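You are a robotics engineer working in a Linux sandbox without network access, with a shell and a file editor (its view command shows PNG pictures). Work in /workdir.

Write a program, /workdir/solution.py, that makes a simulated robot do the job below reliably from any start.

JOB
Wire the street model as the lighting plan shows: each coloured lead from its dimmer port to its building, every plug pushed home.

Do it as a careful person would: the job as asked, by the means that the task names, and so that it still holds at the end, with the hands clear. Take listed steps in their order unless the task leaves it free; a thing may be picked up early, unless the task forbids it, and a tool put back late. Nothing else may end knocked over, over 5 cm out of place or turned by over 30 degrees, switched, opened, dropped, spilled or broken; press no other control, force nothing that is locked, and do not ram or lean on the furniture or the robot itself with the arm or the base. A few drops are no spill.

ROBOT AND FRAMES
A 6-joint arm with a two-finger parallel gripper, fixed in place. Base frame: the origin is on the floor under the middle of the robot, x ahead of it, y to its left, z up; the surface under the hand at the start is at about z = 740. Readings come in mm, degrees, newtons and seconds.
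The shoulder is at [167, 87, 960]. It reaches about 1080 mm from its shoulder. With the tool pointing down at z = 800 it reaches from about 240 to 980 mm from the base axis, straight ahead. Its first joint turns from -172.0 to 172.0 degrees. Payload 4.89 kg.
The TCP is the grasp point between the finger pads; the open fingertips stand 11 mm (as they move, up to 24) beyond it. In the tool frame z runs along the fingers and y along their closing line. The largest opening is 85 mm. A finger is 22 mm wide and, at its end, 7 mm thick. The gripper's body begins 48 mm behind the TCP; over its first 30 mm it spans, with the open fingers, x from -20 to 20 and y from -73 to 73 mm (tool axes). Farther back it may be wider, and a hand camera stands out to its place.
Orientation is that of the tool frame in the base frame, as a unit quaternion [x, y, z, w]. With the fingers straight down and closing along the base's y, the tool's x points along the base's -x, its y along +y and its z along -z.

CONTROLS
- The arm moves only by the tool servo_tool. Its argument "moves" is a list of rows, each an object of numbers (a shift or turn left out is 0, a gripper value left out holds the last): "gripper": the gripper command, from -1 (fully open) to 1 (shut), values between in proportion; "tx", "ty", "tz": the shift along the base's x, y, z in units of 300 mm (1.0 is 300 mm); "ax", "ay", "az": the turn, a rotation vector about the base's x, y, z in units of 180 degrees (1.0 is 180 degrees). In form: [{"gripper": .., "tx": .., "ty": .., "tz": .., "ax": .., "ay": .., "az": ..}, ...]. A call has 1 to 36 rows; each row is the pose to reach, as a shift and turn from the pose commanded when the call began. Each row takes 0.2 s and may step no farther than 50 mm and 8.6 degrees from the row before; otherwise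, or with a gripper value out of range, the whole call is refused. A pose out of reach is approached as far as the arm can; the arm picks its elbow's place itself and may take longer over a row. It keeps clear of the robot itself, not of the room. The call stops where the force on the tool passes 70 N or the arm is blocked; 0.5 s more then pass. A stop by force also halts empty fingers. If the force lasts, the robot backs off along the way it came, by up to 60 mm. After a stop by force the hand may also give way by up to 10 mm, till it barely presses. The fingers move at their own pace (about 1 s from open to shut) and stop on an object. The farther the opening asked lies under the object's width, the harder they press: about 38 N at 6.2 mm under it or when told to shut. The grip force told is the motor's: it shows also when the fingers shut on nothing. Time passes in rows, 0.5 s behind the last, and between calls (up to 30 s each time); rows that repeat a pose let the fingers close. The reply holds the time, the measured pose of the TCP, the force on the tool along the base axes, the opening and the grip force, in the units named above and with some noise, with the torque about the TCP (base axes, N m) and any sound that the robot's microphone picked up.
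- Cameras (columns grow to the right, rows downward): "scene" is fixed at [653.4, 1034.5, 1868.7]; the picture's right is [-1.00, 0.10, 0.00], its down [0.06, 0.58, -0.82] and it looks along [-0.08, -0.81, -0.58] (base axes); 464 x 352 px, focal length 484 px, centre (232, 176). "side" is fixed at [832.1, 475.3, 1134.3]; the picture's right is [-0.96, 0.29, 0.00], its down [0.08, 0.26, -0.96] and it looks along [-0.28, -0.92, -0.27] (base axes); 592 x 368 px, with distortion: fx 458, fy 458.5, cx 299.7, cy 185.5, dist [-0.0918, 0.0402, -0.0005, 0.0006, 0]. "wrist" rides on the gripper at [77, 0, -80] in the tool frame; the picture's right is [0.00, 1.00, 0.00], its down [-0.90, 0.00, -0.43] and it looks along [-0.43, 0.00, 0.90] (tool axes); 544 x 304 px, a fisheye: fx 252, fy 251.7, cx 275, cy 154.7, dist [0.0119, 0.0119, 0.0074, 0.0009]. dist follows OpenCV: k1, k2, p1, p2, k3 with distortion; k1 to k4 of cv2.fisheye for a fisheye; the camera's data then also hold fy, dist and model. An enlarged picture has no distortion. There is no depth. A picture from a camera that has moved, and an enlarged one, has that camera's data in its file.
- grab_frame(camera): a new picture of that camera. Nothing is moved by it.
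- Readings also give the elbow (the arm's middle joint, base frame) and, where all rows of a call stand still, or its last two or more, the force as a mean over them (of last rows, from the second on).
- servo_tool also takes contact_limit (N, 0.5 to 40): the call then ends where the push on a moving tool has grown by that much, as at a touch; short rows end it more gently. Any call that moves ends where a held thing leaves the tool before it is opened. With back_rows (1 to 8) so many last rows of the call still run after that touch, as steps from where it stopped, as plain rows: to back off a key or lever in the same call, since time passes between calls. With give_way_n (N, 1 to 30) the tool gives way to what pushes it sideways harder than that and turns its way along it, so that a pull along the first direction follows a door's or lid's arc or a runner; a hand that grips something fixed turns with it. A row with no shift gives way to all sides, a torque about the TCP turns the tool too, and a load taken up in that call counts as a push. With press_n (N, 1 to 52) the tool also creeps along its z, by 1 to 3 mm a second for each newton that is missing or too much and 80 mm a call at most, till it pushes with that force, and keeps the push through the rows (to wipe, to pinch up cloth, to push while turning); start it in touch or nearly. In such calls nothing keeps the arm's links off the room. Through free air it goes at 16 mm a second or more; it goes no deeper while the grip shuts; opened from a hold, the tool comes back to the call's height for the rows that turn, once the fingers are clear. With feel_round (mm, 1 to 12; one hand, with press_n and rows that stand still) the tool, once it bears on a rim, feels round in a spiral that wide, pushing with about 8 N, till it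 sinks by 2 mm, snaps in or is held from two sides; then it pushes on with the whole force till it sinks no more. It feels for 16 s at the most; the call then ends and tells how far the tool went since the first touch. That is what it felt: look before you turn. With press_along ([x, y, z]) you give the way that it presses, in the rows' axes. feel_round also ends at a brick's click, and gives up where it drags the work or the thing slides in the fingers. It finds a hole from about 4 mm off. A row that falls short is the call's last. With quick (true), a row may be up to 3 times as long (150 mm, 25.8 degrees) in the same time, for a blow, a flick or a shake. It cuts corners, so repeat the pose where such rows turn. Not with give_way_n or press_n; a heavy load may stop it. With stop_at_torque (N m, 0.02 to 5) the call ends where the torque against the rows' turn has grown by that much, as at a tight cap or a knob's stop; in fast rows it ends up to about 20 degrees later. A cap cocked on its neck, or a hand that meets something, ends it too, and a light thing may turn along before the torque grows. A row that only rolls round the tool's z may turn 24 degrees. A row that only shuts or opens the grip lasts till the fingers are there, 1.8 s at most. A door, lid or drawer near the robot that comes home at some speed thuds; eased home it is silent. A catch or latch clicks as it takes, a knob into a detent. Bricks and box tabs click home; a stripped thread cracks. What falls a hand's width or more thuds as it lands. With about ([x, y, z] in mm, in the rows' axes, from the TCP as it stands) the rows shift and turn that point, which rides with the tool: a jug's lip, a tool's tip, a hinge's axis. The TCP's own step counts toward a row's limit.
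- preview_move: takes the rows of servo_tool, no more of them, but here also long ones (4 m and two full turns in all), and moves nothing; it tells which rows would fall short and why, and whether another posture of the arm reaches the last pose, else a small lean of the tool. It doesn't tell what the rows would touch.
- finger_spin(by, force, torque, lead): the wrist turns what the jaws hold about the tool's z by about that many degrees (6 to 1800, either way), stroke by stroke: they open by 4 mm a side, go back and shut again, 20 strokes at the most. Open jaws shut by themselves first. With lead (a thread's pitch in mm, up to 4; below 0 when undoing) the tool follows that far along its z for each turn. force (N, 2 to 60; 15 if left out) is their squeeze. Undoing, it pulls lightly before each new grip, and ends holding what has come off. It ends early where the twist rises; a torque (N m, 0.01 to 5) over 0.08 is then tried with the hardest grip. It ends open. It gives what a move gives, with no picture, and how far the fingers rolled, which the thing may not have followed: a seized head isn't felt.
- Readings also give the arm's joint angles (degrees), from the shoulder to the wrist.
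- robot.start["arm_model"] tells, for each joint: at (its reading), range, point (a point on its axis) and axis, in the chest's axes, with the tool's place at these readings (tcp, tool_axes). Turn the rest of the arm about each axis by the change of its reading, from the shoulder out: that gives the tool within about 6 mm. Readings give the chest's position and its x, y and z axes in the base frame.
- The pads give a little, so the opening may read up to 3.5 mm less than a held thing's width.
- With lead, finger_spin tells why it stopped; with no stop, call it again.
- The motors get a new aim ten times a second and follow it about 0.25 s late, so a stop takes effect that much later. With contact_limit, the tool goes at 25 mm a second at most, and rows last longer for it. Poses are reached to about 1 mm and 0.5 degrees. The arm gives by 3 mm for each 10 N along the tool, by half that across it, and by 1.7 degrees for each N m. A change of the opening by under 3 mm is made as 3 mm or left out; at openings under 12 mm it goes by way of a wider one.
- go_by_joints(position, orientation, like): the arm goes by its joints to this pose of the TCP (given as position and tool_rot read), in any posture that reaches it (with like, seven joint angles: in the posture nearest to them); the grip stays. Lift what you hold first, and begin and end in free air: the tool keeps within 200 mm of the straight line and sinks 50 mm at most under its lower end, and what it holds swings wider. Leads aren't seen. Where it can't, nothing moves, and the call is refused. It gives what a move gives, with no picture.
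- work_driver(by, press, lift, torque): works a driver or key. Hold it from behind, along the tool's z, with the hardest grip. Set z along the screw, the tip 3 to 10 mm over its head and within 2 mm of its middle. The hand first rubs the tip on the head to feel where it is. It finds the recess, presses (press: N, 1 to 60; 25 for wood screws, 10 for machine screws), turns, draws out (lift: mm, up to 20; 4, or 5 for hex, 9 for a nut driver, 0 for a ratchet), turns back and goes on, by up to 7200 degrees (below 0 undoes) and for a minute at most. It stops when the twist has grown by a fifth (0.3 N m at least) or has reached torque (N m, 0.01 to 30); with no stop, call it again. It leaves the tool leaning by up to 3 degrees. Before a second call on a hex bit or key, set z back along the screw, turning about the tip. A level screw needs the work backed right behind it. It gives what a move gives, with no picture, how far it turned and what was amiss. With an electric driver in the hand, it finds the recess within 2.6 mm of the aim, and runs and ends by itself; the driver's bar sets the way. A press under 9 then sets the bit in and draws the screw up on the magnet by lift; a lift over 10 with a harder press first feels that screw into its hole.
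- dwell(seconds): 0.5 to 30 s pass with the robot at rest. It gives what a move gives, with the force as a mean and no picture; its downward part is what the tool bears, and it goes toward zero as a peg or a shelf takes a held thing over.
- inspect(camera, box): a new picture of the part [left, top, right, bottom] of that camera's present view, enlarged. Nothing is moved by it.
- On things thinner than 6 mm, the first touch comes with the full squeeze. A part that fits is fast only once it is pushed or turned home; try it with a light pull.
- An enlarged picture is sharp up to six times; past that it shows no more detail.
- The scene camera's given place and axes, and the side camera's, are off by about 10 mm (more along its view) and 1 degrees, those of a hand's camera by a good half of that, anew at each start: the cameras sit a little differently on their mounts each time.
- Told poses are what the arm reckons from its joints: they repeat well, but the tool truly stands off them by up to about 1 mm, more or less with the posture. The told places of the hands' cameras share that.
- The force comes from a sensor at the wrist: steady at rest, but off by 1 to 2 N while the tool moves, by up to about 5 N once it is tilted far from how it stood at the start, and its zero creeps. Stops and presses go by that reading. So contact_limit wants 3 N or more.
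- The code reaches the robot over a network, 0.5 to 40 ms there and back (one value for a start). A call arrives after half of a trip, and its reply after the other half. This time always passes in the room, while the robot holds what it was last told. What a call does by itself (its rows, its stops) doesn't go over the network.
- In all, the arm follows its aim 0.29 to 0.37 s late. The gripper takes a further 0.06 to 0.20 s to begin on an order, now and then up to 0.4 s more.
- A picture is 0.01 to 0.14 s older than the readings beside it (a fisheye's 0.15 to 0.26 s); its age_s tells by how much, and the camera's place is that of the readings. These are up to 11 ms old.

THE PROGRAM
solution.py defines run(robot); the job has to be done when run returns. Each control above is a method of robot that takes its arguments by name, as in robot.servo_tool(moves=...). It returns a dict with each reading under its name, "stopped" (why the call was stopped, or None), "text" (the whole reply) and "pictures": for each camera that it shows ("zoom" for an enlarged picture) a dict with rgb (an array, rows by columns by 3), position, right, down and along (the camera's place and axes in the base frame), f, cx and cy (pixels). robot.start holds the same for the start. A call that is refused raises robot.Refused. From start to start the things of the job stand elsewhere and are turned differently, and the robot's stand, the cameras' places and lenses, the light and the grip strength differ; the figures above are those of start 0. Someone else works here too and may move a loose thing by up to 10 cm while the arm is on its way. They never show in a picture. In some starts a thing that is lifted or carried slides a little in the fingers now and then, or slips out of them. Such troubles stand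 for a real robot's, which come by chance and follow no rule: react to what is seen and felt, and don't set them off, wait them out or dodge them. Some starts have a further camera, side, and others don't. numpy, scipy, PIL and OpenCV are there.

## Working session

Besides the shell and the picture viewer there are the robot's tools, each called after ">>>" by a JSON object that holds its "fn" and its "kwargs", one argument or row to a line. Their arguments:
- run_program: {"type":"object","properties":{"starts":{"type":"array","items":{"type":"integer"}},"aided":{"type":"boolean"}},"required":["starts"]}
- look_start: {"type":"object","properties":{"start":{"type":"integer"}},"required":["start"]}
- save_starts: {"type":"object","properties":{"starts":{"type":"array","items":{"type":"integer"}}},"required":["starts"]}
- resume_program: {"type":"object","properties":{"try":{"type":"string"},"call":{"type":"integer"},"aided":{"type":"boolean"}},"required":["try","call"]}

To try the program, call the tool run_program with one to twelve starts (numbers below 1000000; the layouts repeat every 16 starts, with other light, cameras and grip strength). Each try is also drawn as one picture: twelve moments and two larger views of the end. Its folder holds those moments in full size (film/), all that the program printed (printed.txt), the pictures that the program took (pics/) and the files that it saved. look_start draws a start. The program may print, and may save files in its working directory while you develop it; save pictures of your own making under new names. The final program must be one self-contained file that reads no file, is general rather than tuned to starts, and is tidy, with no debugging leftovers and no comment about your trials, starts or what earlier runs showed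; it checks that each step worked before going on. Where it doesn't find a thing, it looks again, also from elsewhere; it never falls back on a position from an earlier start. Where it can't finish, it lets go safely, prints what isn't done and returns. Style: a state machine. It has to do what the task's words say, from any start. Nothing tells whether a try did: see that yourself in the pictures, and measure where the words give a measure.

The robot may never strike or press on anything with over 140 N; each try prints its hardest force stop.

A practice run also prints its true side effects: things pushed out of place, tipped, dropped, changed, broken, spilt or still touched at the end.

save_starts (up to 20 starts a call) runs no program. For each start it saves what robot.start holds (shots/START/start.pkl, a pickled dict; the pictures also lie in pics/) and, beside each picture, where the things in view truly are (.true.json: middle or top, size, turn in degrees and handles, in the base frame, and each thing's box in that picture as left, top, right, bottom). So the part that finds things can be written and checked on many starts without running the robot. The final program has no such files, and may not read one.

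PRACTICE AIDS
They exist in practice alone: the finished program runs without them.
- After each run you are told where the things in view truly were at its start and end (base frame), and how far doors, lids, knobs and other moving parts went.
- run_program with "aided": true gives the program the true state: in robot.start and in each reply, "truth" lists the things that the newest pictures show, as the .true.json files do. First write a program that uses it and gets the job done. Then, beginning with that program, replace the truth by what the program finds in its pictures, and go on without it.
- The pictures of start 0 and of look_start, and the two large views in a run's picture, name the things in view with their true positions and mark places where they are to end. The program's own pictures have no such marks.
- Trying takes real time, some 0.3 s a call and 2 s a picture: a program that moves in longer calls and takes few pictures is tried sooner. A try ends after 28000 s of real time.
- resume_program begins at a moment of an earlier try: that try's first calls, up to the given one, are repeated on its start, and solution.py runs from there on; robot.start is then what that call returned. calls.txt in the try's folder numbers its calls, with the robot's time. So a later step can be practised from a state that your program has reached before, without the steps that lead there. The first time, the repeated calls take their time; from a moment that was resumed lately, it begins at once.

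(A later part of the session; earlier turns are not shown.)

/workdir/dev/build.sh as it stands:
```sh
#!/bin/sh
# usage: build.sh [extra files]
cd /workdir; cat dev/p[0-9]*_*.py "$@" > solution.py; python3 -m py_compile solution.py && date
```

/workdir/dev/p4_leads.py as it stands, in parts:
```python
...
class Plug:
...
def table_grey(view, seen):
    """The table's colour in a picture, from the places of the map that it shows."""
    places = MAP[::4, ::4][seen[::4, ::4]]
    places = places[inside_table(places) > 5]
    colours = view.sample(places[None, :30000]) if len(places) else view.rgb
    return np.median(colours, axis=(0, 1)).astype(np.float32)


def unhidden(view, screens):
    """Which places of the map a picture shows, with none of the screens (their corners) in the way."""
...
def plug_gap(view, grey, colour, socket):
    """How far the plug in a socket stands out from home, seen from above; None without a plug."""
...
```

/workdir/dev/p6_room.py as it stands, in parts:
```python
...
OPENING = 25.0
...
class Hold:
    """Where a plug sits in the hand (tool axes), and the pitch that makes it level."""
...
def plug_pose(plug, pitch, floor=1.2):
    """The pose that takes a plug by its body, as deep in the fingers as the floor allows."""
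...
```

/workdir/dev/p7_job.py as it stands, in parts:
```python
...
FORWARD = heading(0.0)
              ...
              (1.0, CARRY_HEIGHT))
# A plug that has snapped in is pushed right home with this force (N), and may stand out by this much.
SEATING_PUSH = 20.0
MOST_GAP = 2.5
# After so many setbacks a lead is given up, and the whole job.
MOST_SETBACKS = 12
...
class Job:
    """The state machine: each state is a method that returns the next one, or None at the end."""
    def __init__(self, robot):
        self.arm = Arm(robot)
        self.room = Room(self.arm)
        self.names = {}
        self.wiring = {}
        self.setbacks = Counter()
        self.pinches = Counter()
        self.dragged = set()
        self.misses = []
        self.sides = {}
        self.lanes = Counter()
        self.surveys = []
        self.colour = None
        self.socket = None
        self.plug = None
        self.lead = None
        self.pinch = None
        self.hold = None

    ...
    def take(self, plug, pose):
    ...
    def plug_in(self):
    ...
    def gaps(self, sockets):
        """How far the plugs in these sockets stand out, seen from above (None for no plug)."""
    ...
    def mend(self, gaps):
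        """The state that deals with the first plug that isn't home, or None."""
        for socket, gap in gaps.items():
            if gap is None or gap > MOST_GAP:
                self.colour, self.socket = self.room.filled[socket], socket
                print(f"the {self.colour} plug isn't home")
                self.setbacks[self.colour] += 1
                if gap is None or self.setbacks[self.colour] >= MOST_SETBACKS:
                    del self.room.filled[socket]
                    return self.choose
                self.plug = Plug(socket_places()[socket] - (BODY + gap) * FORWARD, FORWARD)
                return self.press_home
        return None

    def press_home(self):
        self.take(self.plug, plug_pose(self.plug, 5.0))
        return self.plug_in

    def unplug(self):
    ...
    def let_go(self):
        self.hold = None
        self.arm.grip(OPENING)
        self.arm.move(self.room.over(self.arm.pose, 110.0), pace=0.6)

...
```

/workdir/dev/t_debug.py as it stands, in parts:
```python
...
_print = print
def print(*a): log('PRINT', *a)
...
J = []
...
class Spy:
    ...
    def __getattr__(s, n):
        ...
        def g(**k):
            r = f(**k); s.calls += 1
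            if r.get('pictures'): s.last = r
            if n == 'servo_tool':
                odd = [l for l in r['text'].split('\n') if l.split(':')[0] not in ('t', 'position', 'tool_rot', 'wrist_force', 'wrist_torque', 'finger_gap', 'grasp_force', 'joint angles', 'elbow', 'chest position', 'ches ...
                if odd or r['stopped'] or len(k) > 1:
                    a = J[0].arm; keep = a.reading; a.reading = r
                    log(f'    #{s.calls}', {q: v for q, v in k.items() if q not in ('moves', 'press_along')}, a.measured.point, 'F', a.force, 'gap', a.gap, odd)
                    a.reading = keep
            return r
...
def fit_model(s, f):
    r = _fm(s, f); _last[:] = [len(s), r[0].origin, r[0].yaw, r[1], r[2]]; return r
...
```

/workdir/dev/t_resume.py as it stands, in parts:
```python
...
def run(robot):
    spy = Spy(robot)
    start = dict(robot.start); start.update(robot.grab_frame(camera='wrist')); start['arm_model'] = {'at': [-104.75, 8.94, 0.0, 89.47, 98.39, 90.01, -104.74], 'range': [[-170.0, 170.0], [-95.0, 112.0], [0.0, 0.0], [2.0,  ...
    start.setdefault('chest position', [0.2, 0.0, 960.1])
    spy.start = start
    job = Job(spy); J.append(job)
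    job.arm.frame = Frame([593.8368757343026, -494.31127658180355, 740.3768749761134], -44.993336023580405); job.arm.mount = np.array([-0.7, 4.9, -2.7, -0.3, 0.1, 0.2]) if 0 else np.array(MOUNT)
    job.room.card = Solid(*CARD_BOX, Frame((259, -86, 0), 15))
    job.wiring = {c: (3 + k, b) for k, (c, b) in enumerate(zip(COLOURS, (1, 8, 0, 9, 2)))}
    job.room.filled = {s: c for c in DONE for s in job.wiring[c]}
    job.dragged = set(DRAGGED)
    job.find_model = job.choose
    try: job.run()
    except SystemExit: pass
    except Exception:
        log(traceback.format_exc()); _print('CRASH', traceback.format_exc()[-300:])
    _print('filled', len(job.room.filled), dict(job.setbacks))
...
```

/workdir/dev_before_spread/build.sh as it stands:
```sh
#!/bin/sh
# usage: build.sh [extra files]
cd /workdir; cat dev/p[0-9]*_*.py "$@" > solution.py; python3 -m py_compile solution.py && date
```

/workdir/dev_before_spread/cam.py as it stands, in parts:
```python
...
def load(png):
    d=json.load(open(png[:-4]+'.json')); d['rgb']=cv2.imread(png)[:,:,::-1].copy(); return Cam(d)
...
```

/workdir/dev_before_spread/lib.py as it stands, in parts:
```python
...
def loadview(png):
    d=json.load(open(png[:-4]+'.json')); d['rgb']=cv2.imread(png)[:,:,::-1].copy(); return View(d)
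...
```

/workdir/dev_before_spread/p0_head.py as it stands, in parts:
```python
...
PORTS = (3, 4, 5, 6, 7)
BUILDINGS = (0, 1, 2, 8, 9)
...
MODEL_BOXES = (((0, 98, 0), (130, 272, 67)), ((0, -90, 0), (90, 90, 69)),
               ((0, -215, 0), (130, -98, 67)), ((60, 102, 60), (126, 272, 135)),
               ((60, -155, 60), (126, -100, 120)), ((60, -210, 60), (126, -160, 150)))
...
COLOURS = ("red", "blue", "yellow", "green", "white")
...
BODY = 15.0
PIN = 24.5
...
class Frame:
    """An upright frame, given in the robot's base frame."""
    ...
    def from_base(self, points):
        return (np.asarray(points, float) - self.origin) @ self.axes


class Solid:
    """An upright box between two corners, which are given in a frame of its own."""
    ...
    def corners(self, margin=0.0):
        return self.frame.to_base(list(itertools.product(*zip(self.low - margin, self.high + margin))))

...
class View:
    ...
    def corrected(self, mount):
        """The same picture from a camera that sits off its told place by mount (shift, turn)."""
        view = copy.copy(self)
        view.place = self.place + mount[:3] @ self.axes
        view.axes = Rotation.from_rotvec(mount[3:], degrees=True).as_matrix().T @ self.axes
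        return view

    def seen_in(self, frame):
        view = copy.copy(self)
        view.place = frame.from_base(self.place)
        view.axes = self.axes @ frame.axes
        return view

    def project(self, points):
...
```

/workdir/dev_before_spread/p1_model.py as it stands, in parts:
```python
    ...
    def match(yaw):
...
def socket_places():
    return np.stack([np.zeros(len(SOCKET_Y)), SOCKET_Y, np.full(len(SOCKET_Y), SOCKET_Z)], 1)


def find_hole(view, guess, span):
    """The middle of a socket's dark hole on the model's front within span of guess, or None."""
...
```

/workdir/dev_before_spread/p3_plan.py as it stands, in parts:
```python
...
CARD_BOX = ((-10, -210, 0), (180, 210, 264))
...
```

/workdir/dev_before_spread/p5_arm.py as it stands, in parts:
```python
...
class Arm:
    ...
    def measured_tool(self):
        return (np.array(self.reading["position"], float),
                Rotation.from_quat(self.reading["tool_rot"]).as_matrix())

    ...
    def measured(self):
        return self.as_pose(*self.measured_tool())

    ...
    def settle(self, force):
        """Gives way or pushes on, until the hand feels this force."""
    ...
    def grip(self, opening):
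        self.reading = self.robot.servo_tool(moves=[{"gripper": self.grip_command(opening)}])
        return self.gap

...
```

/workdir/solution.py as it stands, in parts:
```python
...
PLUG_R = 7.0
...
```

```bash
cd /workdir && cat > dev/x_frame.py <<'P'
import sys; sys.path.insert(0,'dev'); from lib import *
def frame_of(run,origin):
    f=sorted(glob.glob(f'/workdir/runs/{run}/pics/*zoom.png')); frame=Frame((*origin,740),-45); mount=np.zeros(6); S=[]
    for n,p in enumerate(f[:8]):
        told=loadview(p); v=told.corrected(mount).seen_in(frame)
        holes=[find_hole(v,q,15.0 if n<2 else 7.0) for q in socket_places()]
        S+=[(told,k,v.project(h)) for k,h in enumerate(holes) if h is not None]
        frame,mount,_=fit_model(S,frame)
    return frame,mount,f
Y={3008:(477,-378),3009:(619,-378),3010:(583,-272),3011:(548,-449),3012:(477,-378),3013:(477,-378),3014:(548,-449),3015:(619,-378),3016:(583,-413),3017:(654,-343),3018:(583,-343),3019:(477,-378),3020:(583,-413),3021:(513,-343),3022:(477,-378),3023:(583,-484)}
own={3:'red',1:'red',4:'blue',8:'blue',5:'yellow',0:'yellow',6:'green',9:'green',7:'white',2:'white'}
for d in sorted(sum([glob.glob(f'/workdir/runs/{r}_*') for r in sys.argv[1:]],[])):
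    s=int(d.split('start')[-1]); y=Y[3008+s%16]
    frame,mount,f=frame_of(os.path.basename(d),(y[0]+10.6,y[1]-10.6)); g={}
    for p,group in zip(f[-3:],(BUILDINGS[:3],PORTS,BUILDINGS[3:])):
        v=loadview(p).corrected(mount).seen_in(frame); grey=table_grey(v,unhidden(v,[Solid(*b).corners(3.0) for b in MODEL_BOXES]))
        g.update({k:plug_gap(v,grey,own[k],k) for k in group})
    print(s,' '.join('%5.2f'%g[k] for k in range(10)))
    if s==3015: print(frame.origin.tolist(),frame.yaw,mount.tolist())
P
python3 dev/x_frame.py 038 039
```

```text
3008  0.00  0.00 -0.25  0.00  0.00  0.00 -0.25 -0.25 -0.25 -0.25
3009  0.25  0.25  0.00  0.00  0.25  0.25  0.00  0.00  0.75  0.50
3010  0.50  0.00  0.00  0.00  0.00  0.00 -0.25  0.00  0.00 -0.25
3011 -0.50 -0.50 -0.75  0.25  0.25  0.25  0.00  0.00  0.00  0.00
3012  0.00 -0.25  0.00  0.25  0.25  0.25  0.00  0.25 -0.25 -0.25
3013  0.25  0.00  0.00  0.00  0.00  0.00  0.00  0.00  0.00  0.00
3014 -0.50 -0.25 -0.25  0.00  0.00  0.00  0.00  0.00  0.00  0.00
3015 -0.50  0.75 -0.50 -0.25 -0.25 -0.25 -0.50 -0.50 -0.75 -0.75
[629.9049607933117, -387.8671666326224, 740.1472230174247] -45.00913192028472 [6.552422607223912, 2.118290027505418, -2.9283718807061327, 0.12279974644754924, 0.3983885315361533, -0.20537067756024074]
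3016  0.00  0.25  0.00 -0.25  0.00  0.00  0.00  0.00  0.00 -0.25
3017  0.25  0.00  0.00  0.00  0.00  0.25  0.25  0.00  0.25  0.25
3018 -0.25 -0.25 -0.25 -0.25  0.00  0.00 -0.25  0.00 -0.25 -0.25
3019  0.00  0.25 -0.25  0.00  0.00  0.00  0.00  0.00 -0.50 -0.25
3020 -0.25  0.00 -0.25 -0.25 -0.25 -0.25 -0.25 -0.50 -0.25  0.75
3021 -0.50 -0.50 -0.50 -0.50 -0.50 -0.25 -0.50 -0.25  0.00  0.00
3022 -0.25 -0.25 -0.25  0.00  0.00  0.00 -0.25  0.00 -0.25 -0.25
3023 -0.50 -0.50 -0.50 -0.50 -0.25 -0.50 -0.25 -0.50 -0.25 -0.50
```

```bash
cd /workdir && cat > dev/t_seat.py <<'P'

# ---- resume in start 3015
def run(robot):
    spy = Spy(robot)
    first = pickle.load(open('/workdir/shots/3015/start.pkl', 'rb'))
    spy.start = first
    job = Job(spy); J.append(job); arm = job.arm
    arm.reading = robot.start; arm.aim_tcp, arm.aim_axes = arm.measured_tool()
    arm.frame = Frame([629.9049607933117, -387.8671666326224, 740.1472230174247], -45.00913192028472)
    arm.mount = np.array([6.552422607223912, 2.118290027505418, -2.9283718807061327, 0.12279974644754924, 0.3983885315361533, -0.20537067756024074])
    job.room.card = Solid(*CARD_BOX, Frame((259, 0, 0), 15))
    job.wiring = {c: (3 + k, b) for k, (c, b) in enumerate(zip(COLOURS, (1, 8, 0, 9, 2)))}
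    job.room.filled = {s: c for c in COLOURS for s in job.wiring[c]}
    job.colour, job.socket = 'red', 1
    def show(tag):
        r = robot.grab_frame(camera='wrist')
        t = [(arm.frame.from_base(t['centre']).round(1).tolist(), t['yaw'], t.get('tilt')) for t in r['truth'] if t['name'] == 'red plug']
        _print(tag, arm.measured.point, 'F', arm.force, 'gap', arm.gap, [p for p in t if p[0][1] > 120], [l for l in arm.reading['text'].split('\n') if 'heard' in l])
    try:
        show('start')
        f0 = arm.follow
        def follow(*a, **k):
            r = f0(*a, **k); show('  follow'); return r
        EXP(job, arm, show, follow)
    except Exception:
        _print(traceback.format_exc())
def EXP(job, arm, show, follow):
    p = arm.pose
    job.hold = Hold((socket_places()[1] - (PIN + 5.0) * FORWARD - p.point) @ p.axes, p.pitch)
    arm.move_exactly = lambda pose: None
    plain = arm.follow; arm.follow = follow
    job.plug_in(); arm.follow = plain
    arm.grip(OPENING); show('opened')
    job.let_go(); _print(job.gaps([0, 1, 2])); show('clear')
    del arm.move_exactly
    job.plug = Plug(socket_places()[1] - (BODY + 1.0) * FORWARD, FORWARD)
    job.press_home(); show('taken')
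    arm.follow = follow
    arm.settle(arm.force - 25 * FORWARD)
    arm.settle(arm.force * 0); arm.follow = plain
    job.let_go(); _print(job.gaps([0, 1, 2])); show('clear')
P
python3 - <<'P'
import pickle,base64,zlib
s=pickle.load(open('/workdir/shots/3015/start.pkl','rb'))
import numpy as np
w=dict(s['pictures']['wrist']); w.pop('rgb')
small={k:s[k] for k in ('position','tool_rot','arm_model','chest position')}
def plain(x):
    if isinstance(x,dict): return {k:plain(v) for k,v in x.items()}
    return x.tolist() if hasattr(x,'tolist') else x
t=open('/workdir/dev/t_seat.py').read()
t=t.replace("first = pickle.load(open('/workdir/shots/3015/start.pkl', 'rb'))",f"first = {plain(small)!r}\n    first['pictures'] = dict(wrist=dict({plain(w)!r}, rgb=np.zeros({s['pictures']['wrist']['rgb'].shape}, np.uint8)))")
open('/workdir/dev/t_seat.py','w').write(t)
P
sh dev/build.sh dev/t_debug.py dev/t_seat.py
```

```text
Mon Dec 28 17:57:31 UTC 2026
```

>>> {"fn": "resume_program", "kwargs": {
  "try": "038_start3015",
  "call": 397,
  "aided": true
}}

```text
start 3015: the program ran to its end; ended at 752 s after 45 calls; force stops 0; side effects: none; picture: runs/041_start3015/film.png
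truly, at the start (base frame, mm): red model lead middle [418.0, -718.0, 743.0]; red plug middle [531.0, -776.0, 747.0], turned -122.0 degrees; red plug middle [508.0, -813.0, 747.0], turned -122.0 degrees; blue model lead middle [954.0, -222.0, 743.0]; blue plug middle [1041.0, -321.0, 747.0], turned -160.0 degrees; blue plug middle [1000.0, -335.0, 747.0], turned -160.0 degrees; yellow model lead middle [481.0, -579.0, 743.0]; yellow plug middle [560.0, -685.0, 747.0], turned -166.0 degrees; yellow plug middle [517.0, -696.0, 747.0], turned -166.0 degrees; green model lead middle [904.0, -167.0, 744.0]; green plug middle [1021.0, -199.0, 747.0], turned -101.0 degrees; green plug middle [1013.0, -243.0, 747.0], turned -101.0 degrees; white model lead middle [274.0, -725.0, 743.0]; white plug middle [401.0, -751.0, 747.0], turned -111.0 degrees; white plug middle [385.0, -792.0, 747.0], turned -111.0 degrees
truly, at the end (base frame, mm): red model lead middle [633.0, -210.0, 757.0]; red plug middle [670.0, -327.0, 778.0], turned -135.0 degrees; red plug middle [749.0, -247.0, 777.0], turned -134.0 degrees; blue model lead middle [517.0, -332.0, 758.0]; blue plug middle [529.0, -468.0, 778.0], turned -135.0 degrees; blue plug middle [644.0, -353.0, 778.0], turned -135.0 degrees; yellow model lead middle [627.0, -219.0, 772.0]; yellow plug middle [619.0, -378.0, 778.0], turned -135.0 degrees; yellow plug middle [790.0, -206.0, 778.0], turned -135.0 degrees; green model lead middle [466.0, -379.0, 757.0]; green plug middle [488.0, -509.0, 778.0], turned -135.0 degrees; green plug middle [593.0, -404.0, 778.0], turned -135.0 degrees; white model lead middle [566.0, -289.0, 763.0]; white plug middle [568.0, -429.0, 778.0], turned -135.0 degrees; white plug middle [708.0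, -288.0, 778.0], turned -135.0 degrees; lighting plan middle [871.0, -590.0, 872.0], turned -120.0 degrees
start [-31.3 126.7  33. ] F [ 0.1  0.6 -1.9] gap 14.1 [([-16.8, 183.8, 36.9], -134.0, 92)] []
  follow [-16.7 126.3  33.6] F [-19.6  -2.8   2.3] gap 14.1 [([-16.8, 183.8, 36.9], -134.0, 92)] ['heard: snap']
  follow [-16.7 126.2  33.6] F [-18.5  -0.4   0.3] gap 14.1 [([-16.8, 183.8, 36.9], -134.0, 92)] []
  follow [-16.7 126.2  33.6] F [-20.9  -0.1  -1.2] gap 14.1 [([-16.8, 183.8, 36.9], -134.0, 92)] []
  follow [-16.7 126.2  33.5] F [-2.5  1.6 -6.3] gap 14.1 [([-16.8, 183.8, 36.9], -134.0, 92)] []
  follow [-16.6 126.2  33.4] F [-0.5  1.2 -4.8] gap 14.1 [([-16.8, 183.8, 36.9], -134.0, 92)] []
  follow [-16.7 126.2  33.3] F [-0.9  0.5 -2.2] gap 14.1 [([-16.8, 183.8, 36.9], -134.0, 92)] []
opened [-16.7 126.2  33.4] F [-0.3  0.7 -1.6] gap 25.1 [([-16.8, 183.8, 36.9], -134.0, 92)] []
{0: -0.5, 1: 0.75, 2: -0.75}
clear [ -0.3 185.2 209.9] F [-0.   0.7 -0.5] gap 25.1 [([-16.8, 183.8, 36.9], -134.0, 92)] []
taken [-19.6 184.2  30.6] F [ 0.  -0.3 -0.3] gap 13.7 [([-16.1, 184.5, 36.9], -134.0, 92)] []
  follow [-18.3 184.4  31. ] F [-21.4  -3.4   3.9] gap 13.7 [([-15.4, 183.8, 37.9], -135.0, 91)] []
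  follow [-18.3 184.4  31. ] F [-21.5  -1.4   3.1] gap 13.7 [([-15.4, 183.8, 37.9], -135.0, 91)] []
  follow [-18.3 184.3  31.1] F [-23.1  -0.9   2.1] gap 13.7 [([-15.4, 183.8, 37.9], -135.0, 91)] []
  follow [-18.3 184.3  31.2] F [-25.8  -0.5   0.5] gap 13.7 [([-15.4, 183.8, 37.9], -135.0, 91)] []
  follow [-18.3 184.2  31. ] F [-5.1  0.6 -4.2] gap 13.7 [([-15.4, 183.8, 37.9], -134.0, 91)] []
  follow [-18.3 184.3  30.8] F [-0.1  0.7 -4.1] gap 13.7 [([-15.4, 183.8, 36.9], -134.0, 92)] []
  follow [-18.2 184.3  30.8] F [ 0.1  0.8 -1. ] gap 13.7 [([-15.4, 183.8, 36.9], -134.0, 92)] []
{0: -0.5, 1: -0.5, 2: -0.75}
clear [  0.7 184.9 210.4] F [-0.3  1.  -1.4] gap 25.1 [([-15.4, 183.8, 36.9], -134.0, 92)] []
```

```bash
cd /workdir && python3 - <<'P'
s=open('dev/p7_job.py').read()
s=s.replace("""# A plug that has snapped in is pushed right home with this force (N), and may stand out by this much.
SEATING_PUSH = 20.0
MOST_GAP = 2.5
""","""# A plug that has snapped in is pushed right home with this force (N). It is pushed once more if it
# stands out by over FLUSH_GAP, and plugged in afresh if it then still does by over MOST_GAP.
SEATING_PUSH = 20.0
FLUSH_GAP = 0.6
MOST_GAP = 2.5
""")
s=s.replace("""        self.lanes = Counter()
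""","""        self.lanes = Counter()
        self.pressed = set()
""")
s=s.replace("""            if gap is None or gap > MOST_GAP:
""","""            if gap is None or gap > (MOST_GAP if socket in self.pressed else FLUSH_GAP):
""")
s=s.replace("""                print(f"the {self.colour} plug isn't home")
""","""                print(f"the {self.colour} plug isn't right home yet")
""")
s=s.replace("""                if gap is None or self.setbacks[self.colour] >= MOST_SETBACKS:
""","""                if gap is None or (gap > MOST_GAP and self.setbacks[self.colour] >= MOST_SETBACKS):
""")
s=s.replace("""                return self.press_home
        return None

    def press_home(self):
        self.take(self.plug, plug_pose(self.plug, 5.0))
        return self.plug_in
""","""                return self.plug_afresh if gap > MOST_GAP else self.press_home
        return None

    def press_home(self):
        self.pressed.add(self.socket)
        self.take(self.plug, plug_pose(self.plug, 5.0))
        free_force = self.arm.force
        self.arm.settle(free_force - SEATING_PUSH * FORWARD)
        self.arm.settle(free_force)
        return self.withdraw

    def plug_afresh(self):
        self.take(self.plug, plug_pose(self.plug, 5.0))
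        return self.plug_in
""")
s=s.replace("""# A plug that has snapped in is pushed right home with this force (N). It is pushed once more if it
# stands out by over FLUSH_GAP, and plugged in afresh if it then still does by over MOST_GAP.""","""# A plug that has snapped in is pushed right home with this force (N). It is pushed once more if it
# stands out by over FLUSH_GAP, and plugged in afresh if it does by over MOST_GAP.""")
open('dev/p7_job.py','w').write(s)
P
grep -n "def after_trouble" -A22 dev/p7_job.py; grep -n "def mend" -A32 dev/p7_job.py
cat > dev/t_press.py <<'P'

# ---- press every plug once more at the end
_v = Job.verify
def verify(self):
    global FLUSH_GAP
    FLUSH_GAP = -5.0
    return _v(self)
Job.verify = verify
P
sh dev/build.sh dev/t_debug.py dev/t_press.py
```

```text
665:    def after_trouble(self, failed):
666-        """The state that lays down whatever is held, ready for another attempt."""
667-        if not self.wiring:
668-            return self.find_model if self.setbacks[None] < 4 else self.finish
669-        if failed == self.withdraw and self.worn_out():
670-            return self.finish
671-        if failed == self.spread and self.holds_cord():
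672-            return self.set_down
673-        if not self.hold or self.arm.gap < PLUG_R or failed in (self.set_down, self.unplug):
674-            return self.withdraw
675-        return self.set_down if failed in (self.pick, self.put_back) else self.put_back
676-
677-    def withdraw(self):
678-        self.let_go()
679-        if self.worn_out():
680-            return self.finish
681-        return self.check_plug if self.socket in self.room.filled else self.choose
682-
683-    def finish(self):
684-        if not self.wiring:
685-            print("not done: the model or its plan wasn't found, so nothing is wired")
686-        for colour in self.wiring:
687-            if self.empty_sockets(colour):
595:    def mend(self, gaps):
596-        """The state that deals with the first plug that isn't home, or None."""
597-        for socket, gap in gaps.items():
598-            if gap is None or gap > (MOST_GAP if socket in self.pressed else FLUSH_GAP):
599-                self.colour, self.socket = self.room.filled[socket], socket
600-                print(f"the {self.colour} plug isn't right home yet")
601-                self.setbacks[self.colour] += 1
602-                if gap is None or (gap > MOST_GAP and self.setbacks[self.colour] >= MOST_SETBACKS):
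603-                    del self.room.filled[socket]
604-                    return self.choose
605-                self.plug = Plug(socket_places()[socket] - (BODY + gap) * FORWARD, FORWARD)
606-                return self.plug_afresh if gap > MOST_GAP else self.press_home
607-        return None
608-
609-    def press_home(self):
610-        self.pressed.add(self.socket)
611-        self.take(self.plug, plug_pose(self.plug, 5.0))
612-        free_force = self.arm.force
613-        self.arm.settle(free_force - SEATING_PUSH * FORWARD)
614-        self.arm.settle(free_force)
615-        return self.withdraw
616-
617-    def plug_afresh(self):
618-        self.take(self.plug, plug_pose(self.plug, 5.0))
619-        return self.plug_in
620-
621-    def unplug(self):
622-        """Draws a lead's only plugged end out again, to lay the lead out afresh."""
623-        arm, colour = self.arm, self.colour
624-        self.setbacks[colour] += 1
625-        self.socket = self.filled_socket()
626-        plug = Plug(socket_places()[self.socket] - BODY * FORWARD, FORWARD)
627-        self.take(plug, plug_pose(plug, 5.0))
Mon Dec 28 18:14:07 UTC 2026
```

>>> {"fn": "run_program", "kwargs": {
  "starts": [197,199,204,194],
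  "aided": true
}}

```text
start 197: the program ran to its end; ended at 992 s after 598 calls; force stops 0; side effects: none; picture: runs/042_start197/film.png
truly, at the start (base frame, mm): red model lead middle [318.0, -732.0, 743.0]; red plug middle [426.0, -802.0, 747.0], turned -132.0 degrees; red plug middle [397.0, -834.0, 747.0], turned -132.0 degrees; blue model lead middle [691.0, -181.0, 743.0]; blue plug middle [800.0, -238.0, 747.0], turned -116.0 degrees; blue plug middle [781.0, -278.0, 747.0], turned -116.0 degrees; yellow model lead middle [326.0, -560.0, 743.0]; yellow plug middle [387.0, -670.0, 747.0], turned -148.0 degrees; green model lead middle [812.0, -177.0, 743.0]; green plug middle [891.0, -275.0, 747.0], turned -143.0 degrees; green plug middle [856.0, -301.0, 747.0], turned -143.0 degrees; white model lead middle [158.0, -736.0, 743.0]; white plug middle [279.0, -781.0, 747.0], turned -120.0 degrees; white plug middle [257.0, -819.0, 747.0], turned -120.0 degrees
truly, at the end (base frame, mm): red model lead middle [466.0, -277.0, 771.0]; red plug middle [528.0, -327.0, 778.0], turned -135.0 degrees; red plug middle [608.0, -247.0, 778.0], turned -134.0 degrees; blue model lead middle [392.0, -329.0, 768.0]; blue plug middle [387.0, -468.0, 778.0], turned -135.0 degrees; blue plug middle [503.0, -353.0, 778.0], turned -135.0 degrees; yellow model lead middle [500.0, -228.0, 760.0]; yellow plug middle [477.0, -378.0, 778.0], turned -135.0 degrees; yellow plug middle [649.0, -206.0, 778.0], turned -135.0 degrees; green model lead middle [373.0, -361.0, 775.0]; green plug middle [346.0, -509.0, 778.0], turned -135.0 degrees; green plug middle [452.0, -403.0, 778.0], turned -135.0 degrees; white model lead middle [415.0, -289.0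, 769.0]; white plug middle [426.0, -429.0, 778.0], turned -135.0 degrees; white plug middle [567.0, -288.0, 778.0], turned -135.0 degrees; lighting plan middle [710.0, -678.0, 872.0], turned -151.0 degrees
filled 10 {'yellow': 2, 'red': 2, 'white': 2, 'blue': 2, 'green': 2} cpu 55

start 199: the program ran to its end; ended at 1037 s after 610 calls; force stops 0; side effects: none; picture: runs/042_start199/film.png
truly, at the start (base frame, mm): red model lead middle [418.0, -719.0, 743.0]; red plug middle [531.0, -776.0, 747.0], turned -122.0 degrees; red plug middle [508.0, -813.0, 747.0], turned -122.0 degrees; blue model lead middle [954.0, -222.0, 743.0]; blue plug middle [1041.0, -321.0, 747.0], turned -160.0 degrees; yellow model lead middle [481.0, -579.0, 743.0]; yellow plug middle [559.0, -685.0, 747.0], turned -166.0 degrees; yellow plug middle [517.0, -696.0, 747.0], turned -166.0 degrees; green model lead middle [904.0, -167.0, 744.0]; green plug middle [1013.0, -243.0, 747.0], turned -101.0 degrees; white model lead middle [274.0, -725.0, 743.0]; white plug middle [401.0, -751.0, 747.0], turned -111.0 degrees; white plug middle [385.0, -792.0, 747.0], turned -111.0 degrees
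truly, at the end (base frame, mm): red model lead middle [628.0, -208.0, 754.0]; red plug middle [669.0, -327.0, 777.0], turned -135.0 degrees; red plug middle [749.0, -247.0, 778.0], turned -135.0 degrees; blue model lead middle [516.0, -333.0, 758.0]; blue plug middle [529.0, -468.0, 778.0], turned -135.0 degrees; blue plug middle [644.0, -353.0, 778.0], turned -135.0 degrees; yellow model lead middle [634.0, -223.0, 772.0]; yellow plug middle [619.0, -378.0, 778.0], turned -135.0 degrees; yellow plug middle [790.0, -206.0, 778.0], turned -135.0 degrees; green model lead middle [465.0, -380.0, 757.0]; green plug middle [488.0, -509.0, 778.0], turned -135.0 degrees; green plug middle [593.0, -403.0, 777.0], turned -135.0 degrees; white model lead middle [566.0, -288.0, 763.0]; white plug middle [568.0, -429.0, 778.0], turned -135.0 degrees; white plug middle [707.0, -288.0, 779.0], turned -135.0 degrees; lighting plan middle [871.0, -590.0, 872.0], turned -120.0 degrees
filled 10 {'white': 2, 'yellow': 2, 'red': 2, 'blue': 2, 'green': 2} cpu 56

start 204: the program ran to its end; ended at 977 s after 571 calls; force stops 0; side effects: none; picture: runs/042_start204/film.png
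truly, at the start (base frame, mm): red model lead middle [456.0, -750.0, 744.0]; red plug middle [581.0, -789.0, 747.0], turned -124.0 degrees; red plug middle [557.0, -825.0, 747.0], turned -124.0 degrees; blue model lead middle [838.0, -239.0, 743.0]; blue plug middle [930.0, -311.0, 747.0], turned -119.0 degrees; blue plug middle [909.0, -349.0, 747.0], turned -119.0 degrees; yellow model lead middle [413.0, -575.0, 743.0]; yellow plug middle [490.0, -680.0, 747.0], turned -158.0 degrees; yellow plug middle [450.0, -696.0, 747.0], turned -158.0 degrees; green model lead middle [835.0, -108.0, 743.0]; green plug middle [955.0, -154.0, 747.0], turned -121.0 degrees; green plug middle [933.0, -192.0, 747.0], turned -121.0 degrees; white model lead middle [365.0, -782.0, 743.0]; white plug middle [494.0, -780.0, 747.0], turned -99.0 degrees; white plug middle [487.0, -824.0, 747.0], turned -99.0 degrees
truly, at the end (base frame, mm): red model lead middle [587.0, -249.0, 757.0]; red plug middle [634.0, -362.0, 778.0], turned -135.0 degrees; red plug middle [714.0, -283.0, 778.0], turned -135.0 degrees; blue model lead middle [477.0, -382.0, 758.0]; blue plug middle [493.0, -503.0, 778.0], turned -135.0 degrees; blue plug middle [609.0, -388.0, 778.0], turned -135.0 degrees; yellow model lead middle [606.0, -266.0, 760.0]; yellow plug middle [583.0, -413.0, 778.0], turned -135.0 degrees; yellow plug middle [755.0, -242.0, 777.0], turned -134.0 degrees; green model lead middle [432.0, -408.0, 757.0]; green plug middle [452.0, -544.0, 777.0], turned -136.0 degrees; green plug middle [558.0, -439.0, 778.0], turned -135.0 degrees; white model lead middle [532.0, -323.0, 760.0]; white plug middle [532.0, -464.0, 778.0], turned -135.0 degrees; white plug middle [673.0, -324.0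, 778.0], turned -135.0 degrees; lighting plan middle [889.0, -596.0, 872.0], turned -133.0 degrees
filled 10 {'yellow': 2, 'red': 2, 'white': 2, 'blue': 2, 'green': 2} cpu 52

start 194: the program ran to its end; ended at 954 s after 558 calls; force stops 0; side effects: none; picture: runs/042_start194/film.png
truly, at the start (base frame, mm): red model lead middle [307.0, -497.0, 743.0]; red plug middle [403.0, -584.0, 747.0], turned -142.0 degrees; red plug middle [368.0, -611.0, 747.0], turned -142.0 degrees; blue model lead middle [829.0, 4.0, 743.0]; blue plug middle [882.0, -114.0, 747.0], turned -166.0 degrees; blue plug middle [840.0, -125.0, 747.0], turned -165.0 degrees; yellow model lead middle [438.0, -508.0, 743.0]; yellow plug middle [554.0, -564.0, 747.0], turned -126.0 degrees; yellow plug middle [528.0, -600.0, 747.0], turned -126.0 degrees; green model lead middle [963.0, -61.0, 743.0]; green plug middle [1057.0, -150.0, 747.0], turned -143.0 degrees; green plug middle [1022.0, -176.0, 747.0], turned -143.0 degrees; white model lead middle [227.0, -607.0, 743.0]; white plug middle [346.0, -658.0, 747.0], turned -123.0 degrees; white plug middle [322.0, -695.0, 747.0], turned -123.0 degrees
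truly, at the end (base frame, mm): red model lead middle [588.0, -106.0, 755.0]; red plug middle [634.0, -221.0, 778.0], turned -135.0 degrees; red plug middle [714.0, -141.0, 778.0], turned -135.0 degrees; blue model lead middle [475.0, -236.0, 758.0]; blue plug middle [493.0, -362.0, 778.0], turned -135.0 degrees; blue plug middle [609.0, -247.0, 778.0], turned -135.0 degrees; yellow model lead middle [602.0, -120.0, 767.0]; yellow plug middle [583.0, -272.0, 778.0], turned -135.0 degrees; yellow plug middle [755.0, -100.0, 778.0], turned -135.0 degrees; green model lead middle [439.0, -261.0, 757.0]; green plug middle [452.0, -403.0, 778.0], turned -135.0 degrees; green plug middle [558.0, -297.0, 778.0], turned -135.0 degrees; white model lead middle [532.0, -181.0, 760.0]; white plug middle [532.0, -323.0, 778.0], turned -135.0 degrees; white plug middle [673.0, -182.0, 778.0], turned -135.0 degrees; lighting plan middle [902.0, -460.0, 872.0], turned -119.0 degrees
filled 10 {'yellow': 2, 'red': 2, 'white': 2, 'blue': 2, 'green': 2} cpu 52
```

```bash
cd /workdir; for d in runs/042*; do echo "== $d"; grep -c "^press_home" $d/log.txt; grep "^PRINT" $d/log.txt | sort | uniq -c | grep -v "right home yet"; python3 - $d/log.txt <<'P'
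import sys,re
L=open(sys.argv[1]).read().split('\n')
i=next(k for k,l in enumerate(L) if l.startswith('verify'))
first={}; last={}
for l in L[:i]:
    if l.startswith('  gaps'): first.update(eval(re.match(r'  gaps (\{.*?\})',l)[1]))
for l in L[i:]:
    if l.startswith('  gaps'): last.update(eval(re.match(r'  gaps (\{.*?\})',l)[1]))
print('after plugging',' '.join('%5.2f'%first[k] for k in range(10)))
print('at the end    ',' '.join('%5.2f'%last[k] for k in range(10)))
print([l.strip()[:150] for l in L[i:] if 'heard' in l or 'stopped' in l][:5])
P
done; grep -A8 "^press_home" runs/042_start199/log.txt | cut -c1-170 | head -30
```

```text
== runs/042_start194
10
after plugging  0.00  0.00  0.00  0.25  0.00  0.25  0.25  0.50  0.00  0.00
at the end      0.00  0.00  0.00  0.00  0.00  0.00  0.00  0.00  0.25  0.25
[]
== runs/042_start197
10
after plugging  0.00  0.00  0.00  0.00  0.00  0.00  0.00  0.00 -0.25 -0.25
at the end      0.00  0.00  0.00  0.00  0.00  0.00  0.00 -0.25 -0.25 -0.25
[]
== runs/042_start199
10
after plugging -0.25 -0.25  0.75  0.00  0.00  0.00  0.25  0.00  0.00 -0.25
at the end     -0.25 -0.25  0.75 -0.25 -0.25 -0.25  0.00 -0.25  0.00  0.00
[]
== runs/042_start204
10
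after plugging  0.00 -0.25 -0.25  0.00 -0.25  0.25  0.00  0.00 -0.25  0.00
at the end      0.00 -0.25 -0.25 -0.25 -0.25  0.00 -0.25 -0.25  0.00  0.00
[]
press_home #421 t=765 white 2 at [  1. 127. 210.   0. -11.] gap 25.2
    #425 {'contact_limit': 6.0} [-18.  126.5  30.3] F [-0.9 -0.8  0.5] gap 25.2 []
    eased [ 1.1 -1.2  0.4] [-15.9 126.9  37.9]
    eased [-1.5 -0.2  0.2] [-15.8 127.   37.7]
withdraw #432 t=780 white 2 at [-18. 127.  30.   0.   5.] gap 13.6
  gaps {2: 0.75} [([-16.0, -72.0, 38.0], 0, 91), ([-16.0, 127.0, 39.0], 0, 86)]
choose #436 t=785 white 2 at [  1. 127. 210.   0. -11.] gap 25.2
verify #436 t=785 white 2 at [  1. 127. 210.   0. -11.] gap 25.2
  gaps {0: -0.25, 1: -0.25, 2: 1.0} [([-16.0, -72.0, 38.0], 0, 91), ([-16.0, 127.0, 39.0], 0, 86)]
--
press_home #438 t=787 yellow 0 at [  1. 185. 210.  -0. -11.] gap 25.2
    #442 {'contact_limit': 6.0} [-16.5 243.   30.9] F [-0.6 -0.5  0. ] gap 25.2 []
    eased [ 0.2 -1.   1. ] [-14.7 243.2  38. ]
    eased [-1.2  0.9  0.6] [-14.7 243.2  37.8]
withdraw #449 t=802 yellow 0 at [-16. 243.  30.   0.   5.] gap 13.6
  gaps {0: -0.25} [([-16.0, 0.0, 38.0], 0, 90), ([-16.0, 243.0, 38.0], 0, 90)]
choose #453 t=808 yellow 0 at [  1. 243. 210.   0. -11.] gap 25.2
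verify #453 t=808 yellow 0 at [  1. 243. 210.   0. -11.] gap 25.2
  gaps {0: -0.25, 1: -0.25, 2: 0.75} [([-16.0, 0.0, 38.0], 0, 90), ([-16.0, 243.0, 38.0], 0, 90)]
--
press_home #455 t=810 red 1 at [  1. 185. 210.  -0. -11.] gap 25.2
    #459 {'contact_limit': 6.0} [-17.  185.1  30.3] F [-1.2 -0.9 -0.1] gap 25.2 []
    eased [-0.2 -0.3  1.8] [-14.7 185.1  37.9]
    eased [ 0.6  0.1 -0.5] [-14.7 185.   37.8]
withdraw #467 t=826 red 1 at [-17. 185.  31.   0.   5.] gap 13.6
  gaps {1: -0.25} [([-16.0, 72.0, 37.0], -1, 92), ([-16.0, 185.0, 38.0], 0, 90)]
choose #471 t=833 red 1 at [  1. 185. 210.  -0. -11.] gap 25.2
verify #471 t=833 red 1 at [  1. 185. 210.  -0. -11.] gap 25.2
  gaps {0: -0.25, 1: -0.25, 2: 0.75} [([-16.0, 72.0, 37.0], -1, 92), ([-16.0, 185.0, 38.0], 0, 90)]
--
```

```bash
cd /workdir && grep -B14 -A8 "^plug_in .* white 2" runs/042_start199/log.txt | cut -c1-260; python3 - <<'P'
import glob,re
# tilt, yaw and depth of every seated plug in the logged runs
import numpy as np, collections
T=collections.Counter()
for d in sorted(glob.glob('/workdir/runs/03[67]*')+glob.glob('/workdir/runs/042*')):
    L=open(d+'/log.txt').read().split('\n')
    i=next(k for k,l in enumerate(L) if l.startswith('verify'))
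    snap=False
    for l in L[:i]:
        if l.startswith('plug_in'): snap=False; F=None
        if 'heard: snap' in l or 'heard: click' in l: snap=True
        m=re.match(r'  gaps \{(\d): ([^,]*)\} (.*)',l)
        if m:
            k=int(m[1]); Y=[243,185,127,72,36,0,-36,-72,-127,-185][k]
            for p in eval(m[3]):
                if abs(p[0][1]-Y)<6 and abs(p[0][2]-38)<4:
                    T[p[2],snap]+=1
                    if abs(p[2]-90)>2 or abs(p[1])>2 or float(m[2])>0.6: print(d[-12:],k,m[2],p,snap)
print(sorted(T.items()))
P
python3 - <<'P'
from PIL import Image
import glob
f=sorted(glob.glob('/workdir/runs/042_start199/pics/*zoom.png'))
Image.open(f[-3]).crop((0,250,544,500)).resize((1632,750),Image.LANCZOS).save('/workdir/dev/check199.png')
P
```

```text
    eased [-0.1 -0.1 -0.7] [-14.6 -72.   38.3]
    eased [ 1.3 -0.6 -1.7] [-14.7 -72.1  38. ]
withdraw #387 t=699 white 7 at [-17. -72.  33.   0.   5.] gap 14.0
  gaps {7: 0.0} [([-16.0, -72.0, 38.0], 0, 90), ([-104.0, -387.0, 7.0], -64, 90)]
choose #391 t=705 white 7 at [  1. -72. 210.  -0. -11.] gap 25.2
find_other_end #391 t=705 white 7 at [  1. -72. 210.  -0. -11.] gap 25.2
  survey d53 1 {'white': [([-101.0, -388.0], -64)]}
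pick #393 t=709 white 2 at [ -74. -372.  301.    0.   -1.] gap 25.2
  survey d54 1 {'white': [([-101.0, -390.0], -64)]}
  survey d55 1 {'white': [([-102.0, -390.0], -64)]}
  fit (array([-102.2, -387.6,    7. ]), -63.6, 0.0) truth [([-16.0, -72.0, 38.0], 0, 90), ([-104.0, -387.0, 7.0], -64, 90)]
    #401 {'contact_limit': 6.0} [-102.8 -385.     2.5] F [-0.3 -0.7  0.2] gap 25.2 []
carry #403 t=727 white 2 at [-103. -385.   95.  -64.    5.] gap 13.6
  inhand d56 [-2.9 -0.  -4.3] 5.2 centre [-39.  126.6  38.3] truth [([-16.0, -72.0, 38.0], 0, 91), ([-40.0, 127.0, 38.0], 0, 90)]
plug_in #406 t=737 white 2 at [-41. 127.  33.   0.   5.] gap 13.6
    #409 {'contact_limit': 24.0} [-19.1 127.1  33.5] F [ 1.3 -0.4  1.6] gap 13.6 ["stopped in row 14: the force on the tool changed by as much as was asked; the commanded pose now lies on the row's line, as far along as the tool got"]
    #410 {'press_n': 40.0, 'feel_round': 5.0} [-18.  127.5  35.6] F [-3.9 -0.8  3.1] gap 13.6 ['the tool went since the first touch: [4.0, -3.3, 1.8]', 'heard: snap', 'stopped in row 3: it sank and bears again, or is held from two sides; the commanded pose is 
    eased [-1.1 -0.5  0.6] [-14.6 127.4  39.8]
    eased [0.7 1.8 0. ] [-14.6 127.4  39.4]
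withdraw #417 t=759 white 2 at [-18. 127.  35.  -1.  -5.] gap 13.6
  gaps {2: 1.0} [([-16.0, -72.0, 38.0], 0, 91), ([-17.0, 127.0, 39.0], -1, 86)]
PRINT the white plug isn't right home yet
press_home #421 t=765 white 2 at [  1. 127. 210.   0. -11.] gap 25.2
036_start148 9 0.0 ([-16.0, -185.0, 37.0], -1, 93) True
036_start151 3 0.0 ([-15.0, 73.0, 36.0], 0, 93) True
036_start151 8 0.25 ([-15.0, -125.0, 38.0], 0, 86) True
036_start151 2 -0.5 ([-15.0, 128.0, 36.0], 2, 93) True
036_start157 5 -0.25 ([-15.0, -1.0, 38.0], -180, 90) True
036_start157 0 -0.25 ([-16.0, 242.0, 38.0], -180, 90) True
036_start159 0 0.0 ([-16.0, 243.0, 37.0], 0, 93) True
036_start175 2 0.25 ([-15.0, 125.0, 37.0], 2, 93) True
037_start176 4 0.0 ([-17.0, 36.0, 36.0], -1, 93) True
037_start176 5 0.25 ([-16.0, -0.0, 36.0], -1, 94) True
037_start177 0 0.25 ([-15.0, 244.0, 37.0], 2, 93) True
037_start184 0 0.0 ([-15.0, 244.0, 39.0], -2, 87) True
037_start185 1 0.25 ([-14.0, 184.0, 40.0], -1, 87) True
037_start189 5 0.25 ([-15.0, 0.0, 38.0], -179, 90) True
037_start189 0 0.0 ([-15.0, 244.0, 38.0], -180, 90) True
037_start191 1 0.25 ([-15.0, 185.0, 37.0], 1, 93) True
042_start199 6 0.25 ([-17.0, -36.0, 37.0], 0, 93) True
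042_start199 2 1.0 ([-17.0, 127.0, 39.0], -1, 86) True
042_start199 2 0.75 ([-16.0, 127.0, 39.0], 0, 86) True
[((86, True), 3), ((87, True), 2), ((89, True), 5), ((90, True), 190), ((91, True), 75), ((92, True), 13), ((93, True), 9), ((94, True), 1)]
```

View /workdir/dev/check199.png

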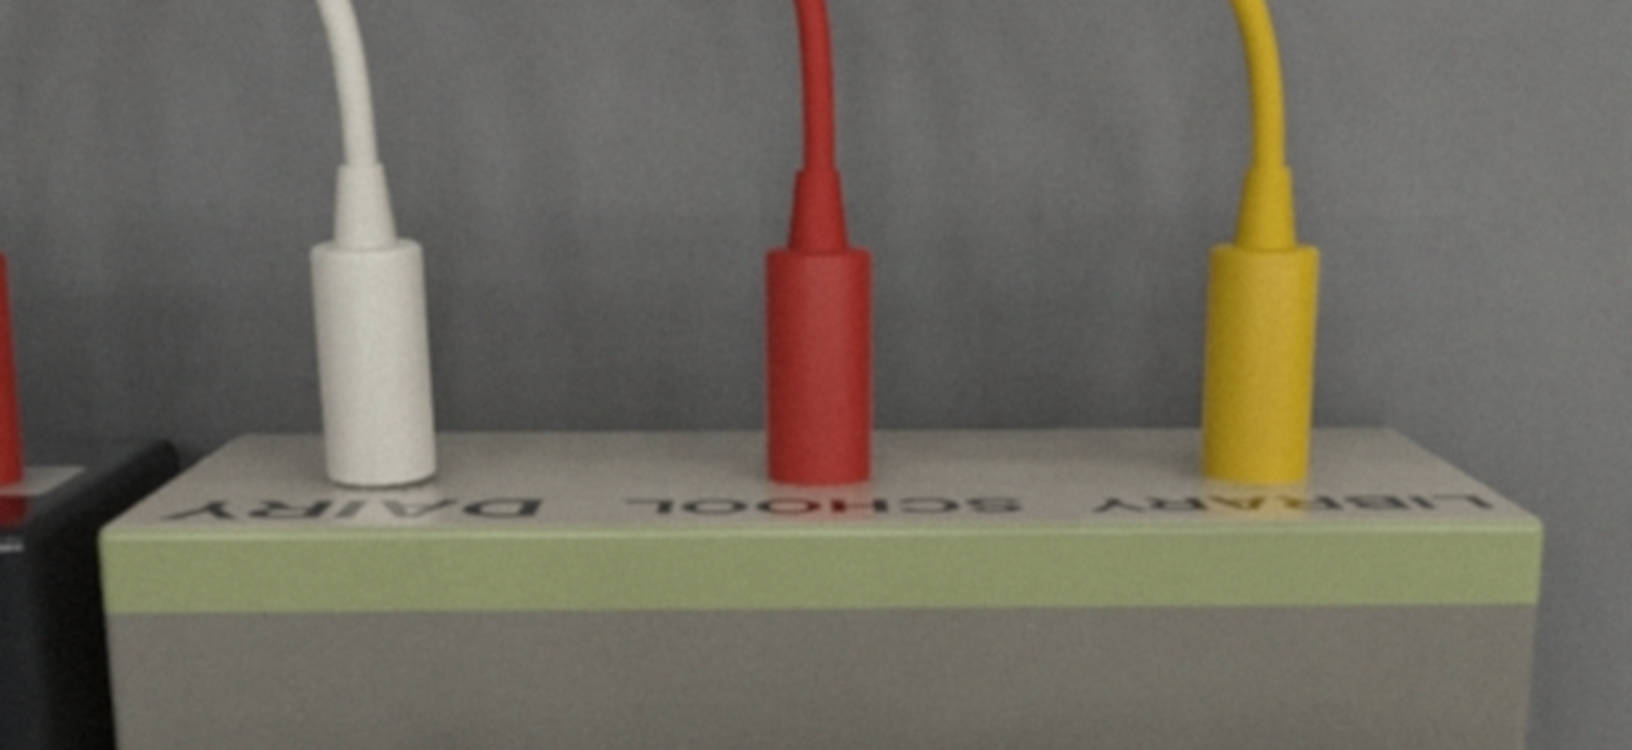

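```bash
cd /workdir && python3 - <<'P'
s=open('dev/p7_job.py').read()
s=s.replace("""        if not self.hold or self.arm.gap < PLUG_R or failed in (self.set_down, self.unplug):
""","""        if not self.hold or self.arm.gap < PLUG_R or failed in (self.set_down, self.unplug, self.press_home):
""")
open('dev/p7_job.py','w').write(s)
P
sh dev/build.sh && awk 'length>110' solution.py; grep -n -i "truth\|pickle\|open(" solution.py; diff dev/final_run032.txt solution.py >/dev/null; diff dev/final_run038.txt solution.py; cp solution.py dev/final_run043.txt; md5sum solution.py
```

```text
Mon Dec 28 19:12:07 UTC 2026
1061c1061,1062
< # A plug that has snapped in is pushed right home with this force (N), and may stand out by this much.
---
> # A plug that has snapped in is pushed right home with this force (N). It is pushed once more if it
> # stands out by over FLUSH_GAP, and plugged in afresh if it does by over MOST_GAP.
1062a1064
> FLUSH_GAP = 0.6
1160a1163
>         self.pressed = set()
1617c1620
<             if gap is None or gap > MOST_GAP:
---
>             if gap is None or gap > (MOST_GAP if socket in self.pressed else FLUSH_GAP):
1619c1622
<                 print(f"the {self.colour} plug isn't home")
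---
>                 print(f"the {self.colour} plug isn't right home yet")
1621c1624
<                 if gap is None or self.setbacks[self.colour] >= MOST_SETBACKS:
---
>                 if gap is None or (gap > MOST_GAP and self.setbacks[self.colour] >= MOST_SETBACKS):
1625c1628
<                 return self.press_home
---
>                 return self.plug_afresh if gap > MOST_GAP else self.press_home
1628a1632,1639
>         self.pressed.add(self.socket)
>         self.take(self.plug, plug_pose(self.plug, 5.0))
>         free_force = self.arm.force
>         self.arm.settle(free_force - SEATING_PUSH * FORWARD)
>         self.arm.settle(free_force)
>         return self.withdraw
> 
>     def plug_afresh(self):
1684c1695
<         if not self.hold or self.arm.gap < PLUG_R or failed in (self.set_down, self.unplug):
---
>         if not self.hold or self.arm.gap < PLUG_R or failed in (self.set_down, self.unplug, self.press_home):
e0e4418e838db4ec2ad5a51f0c1ccd95  solution.py
```

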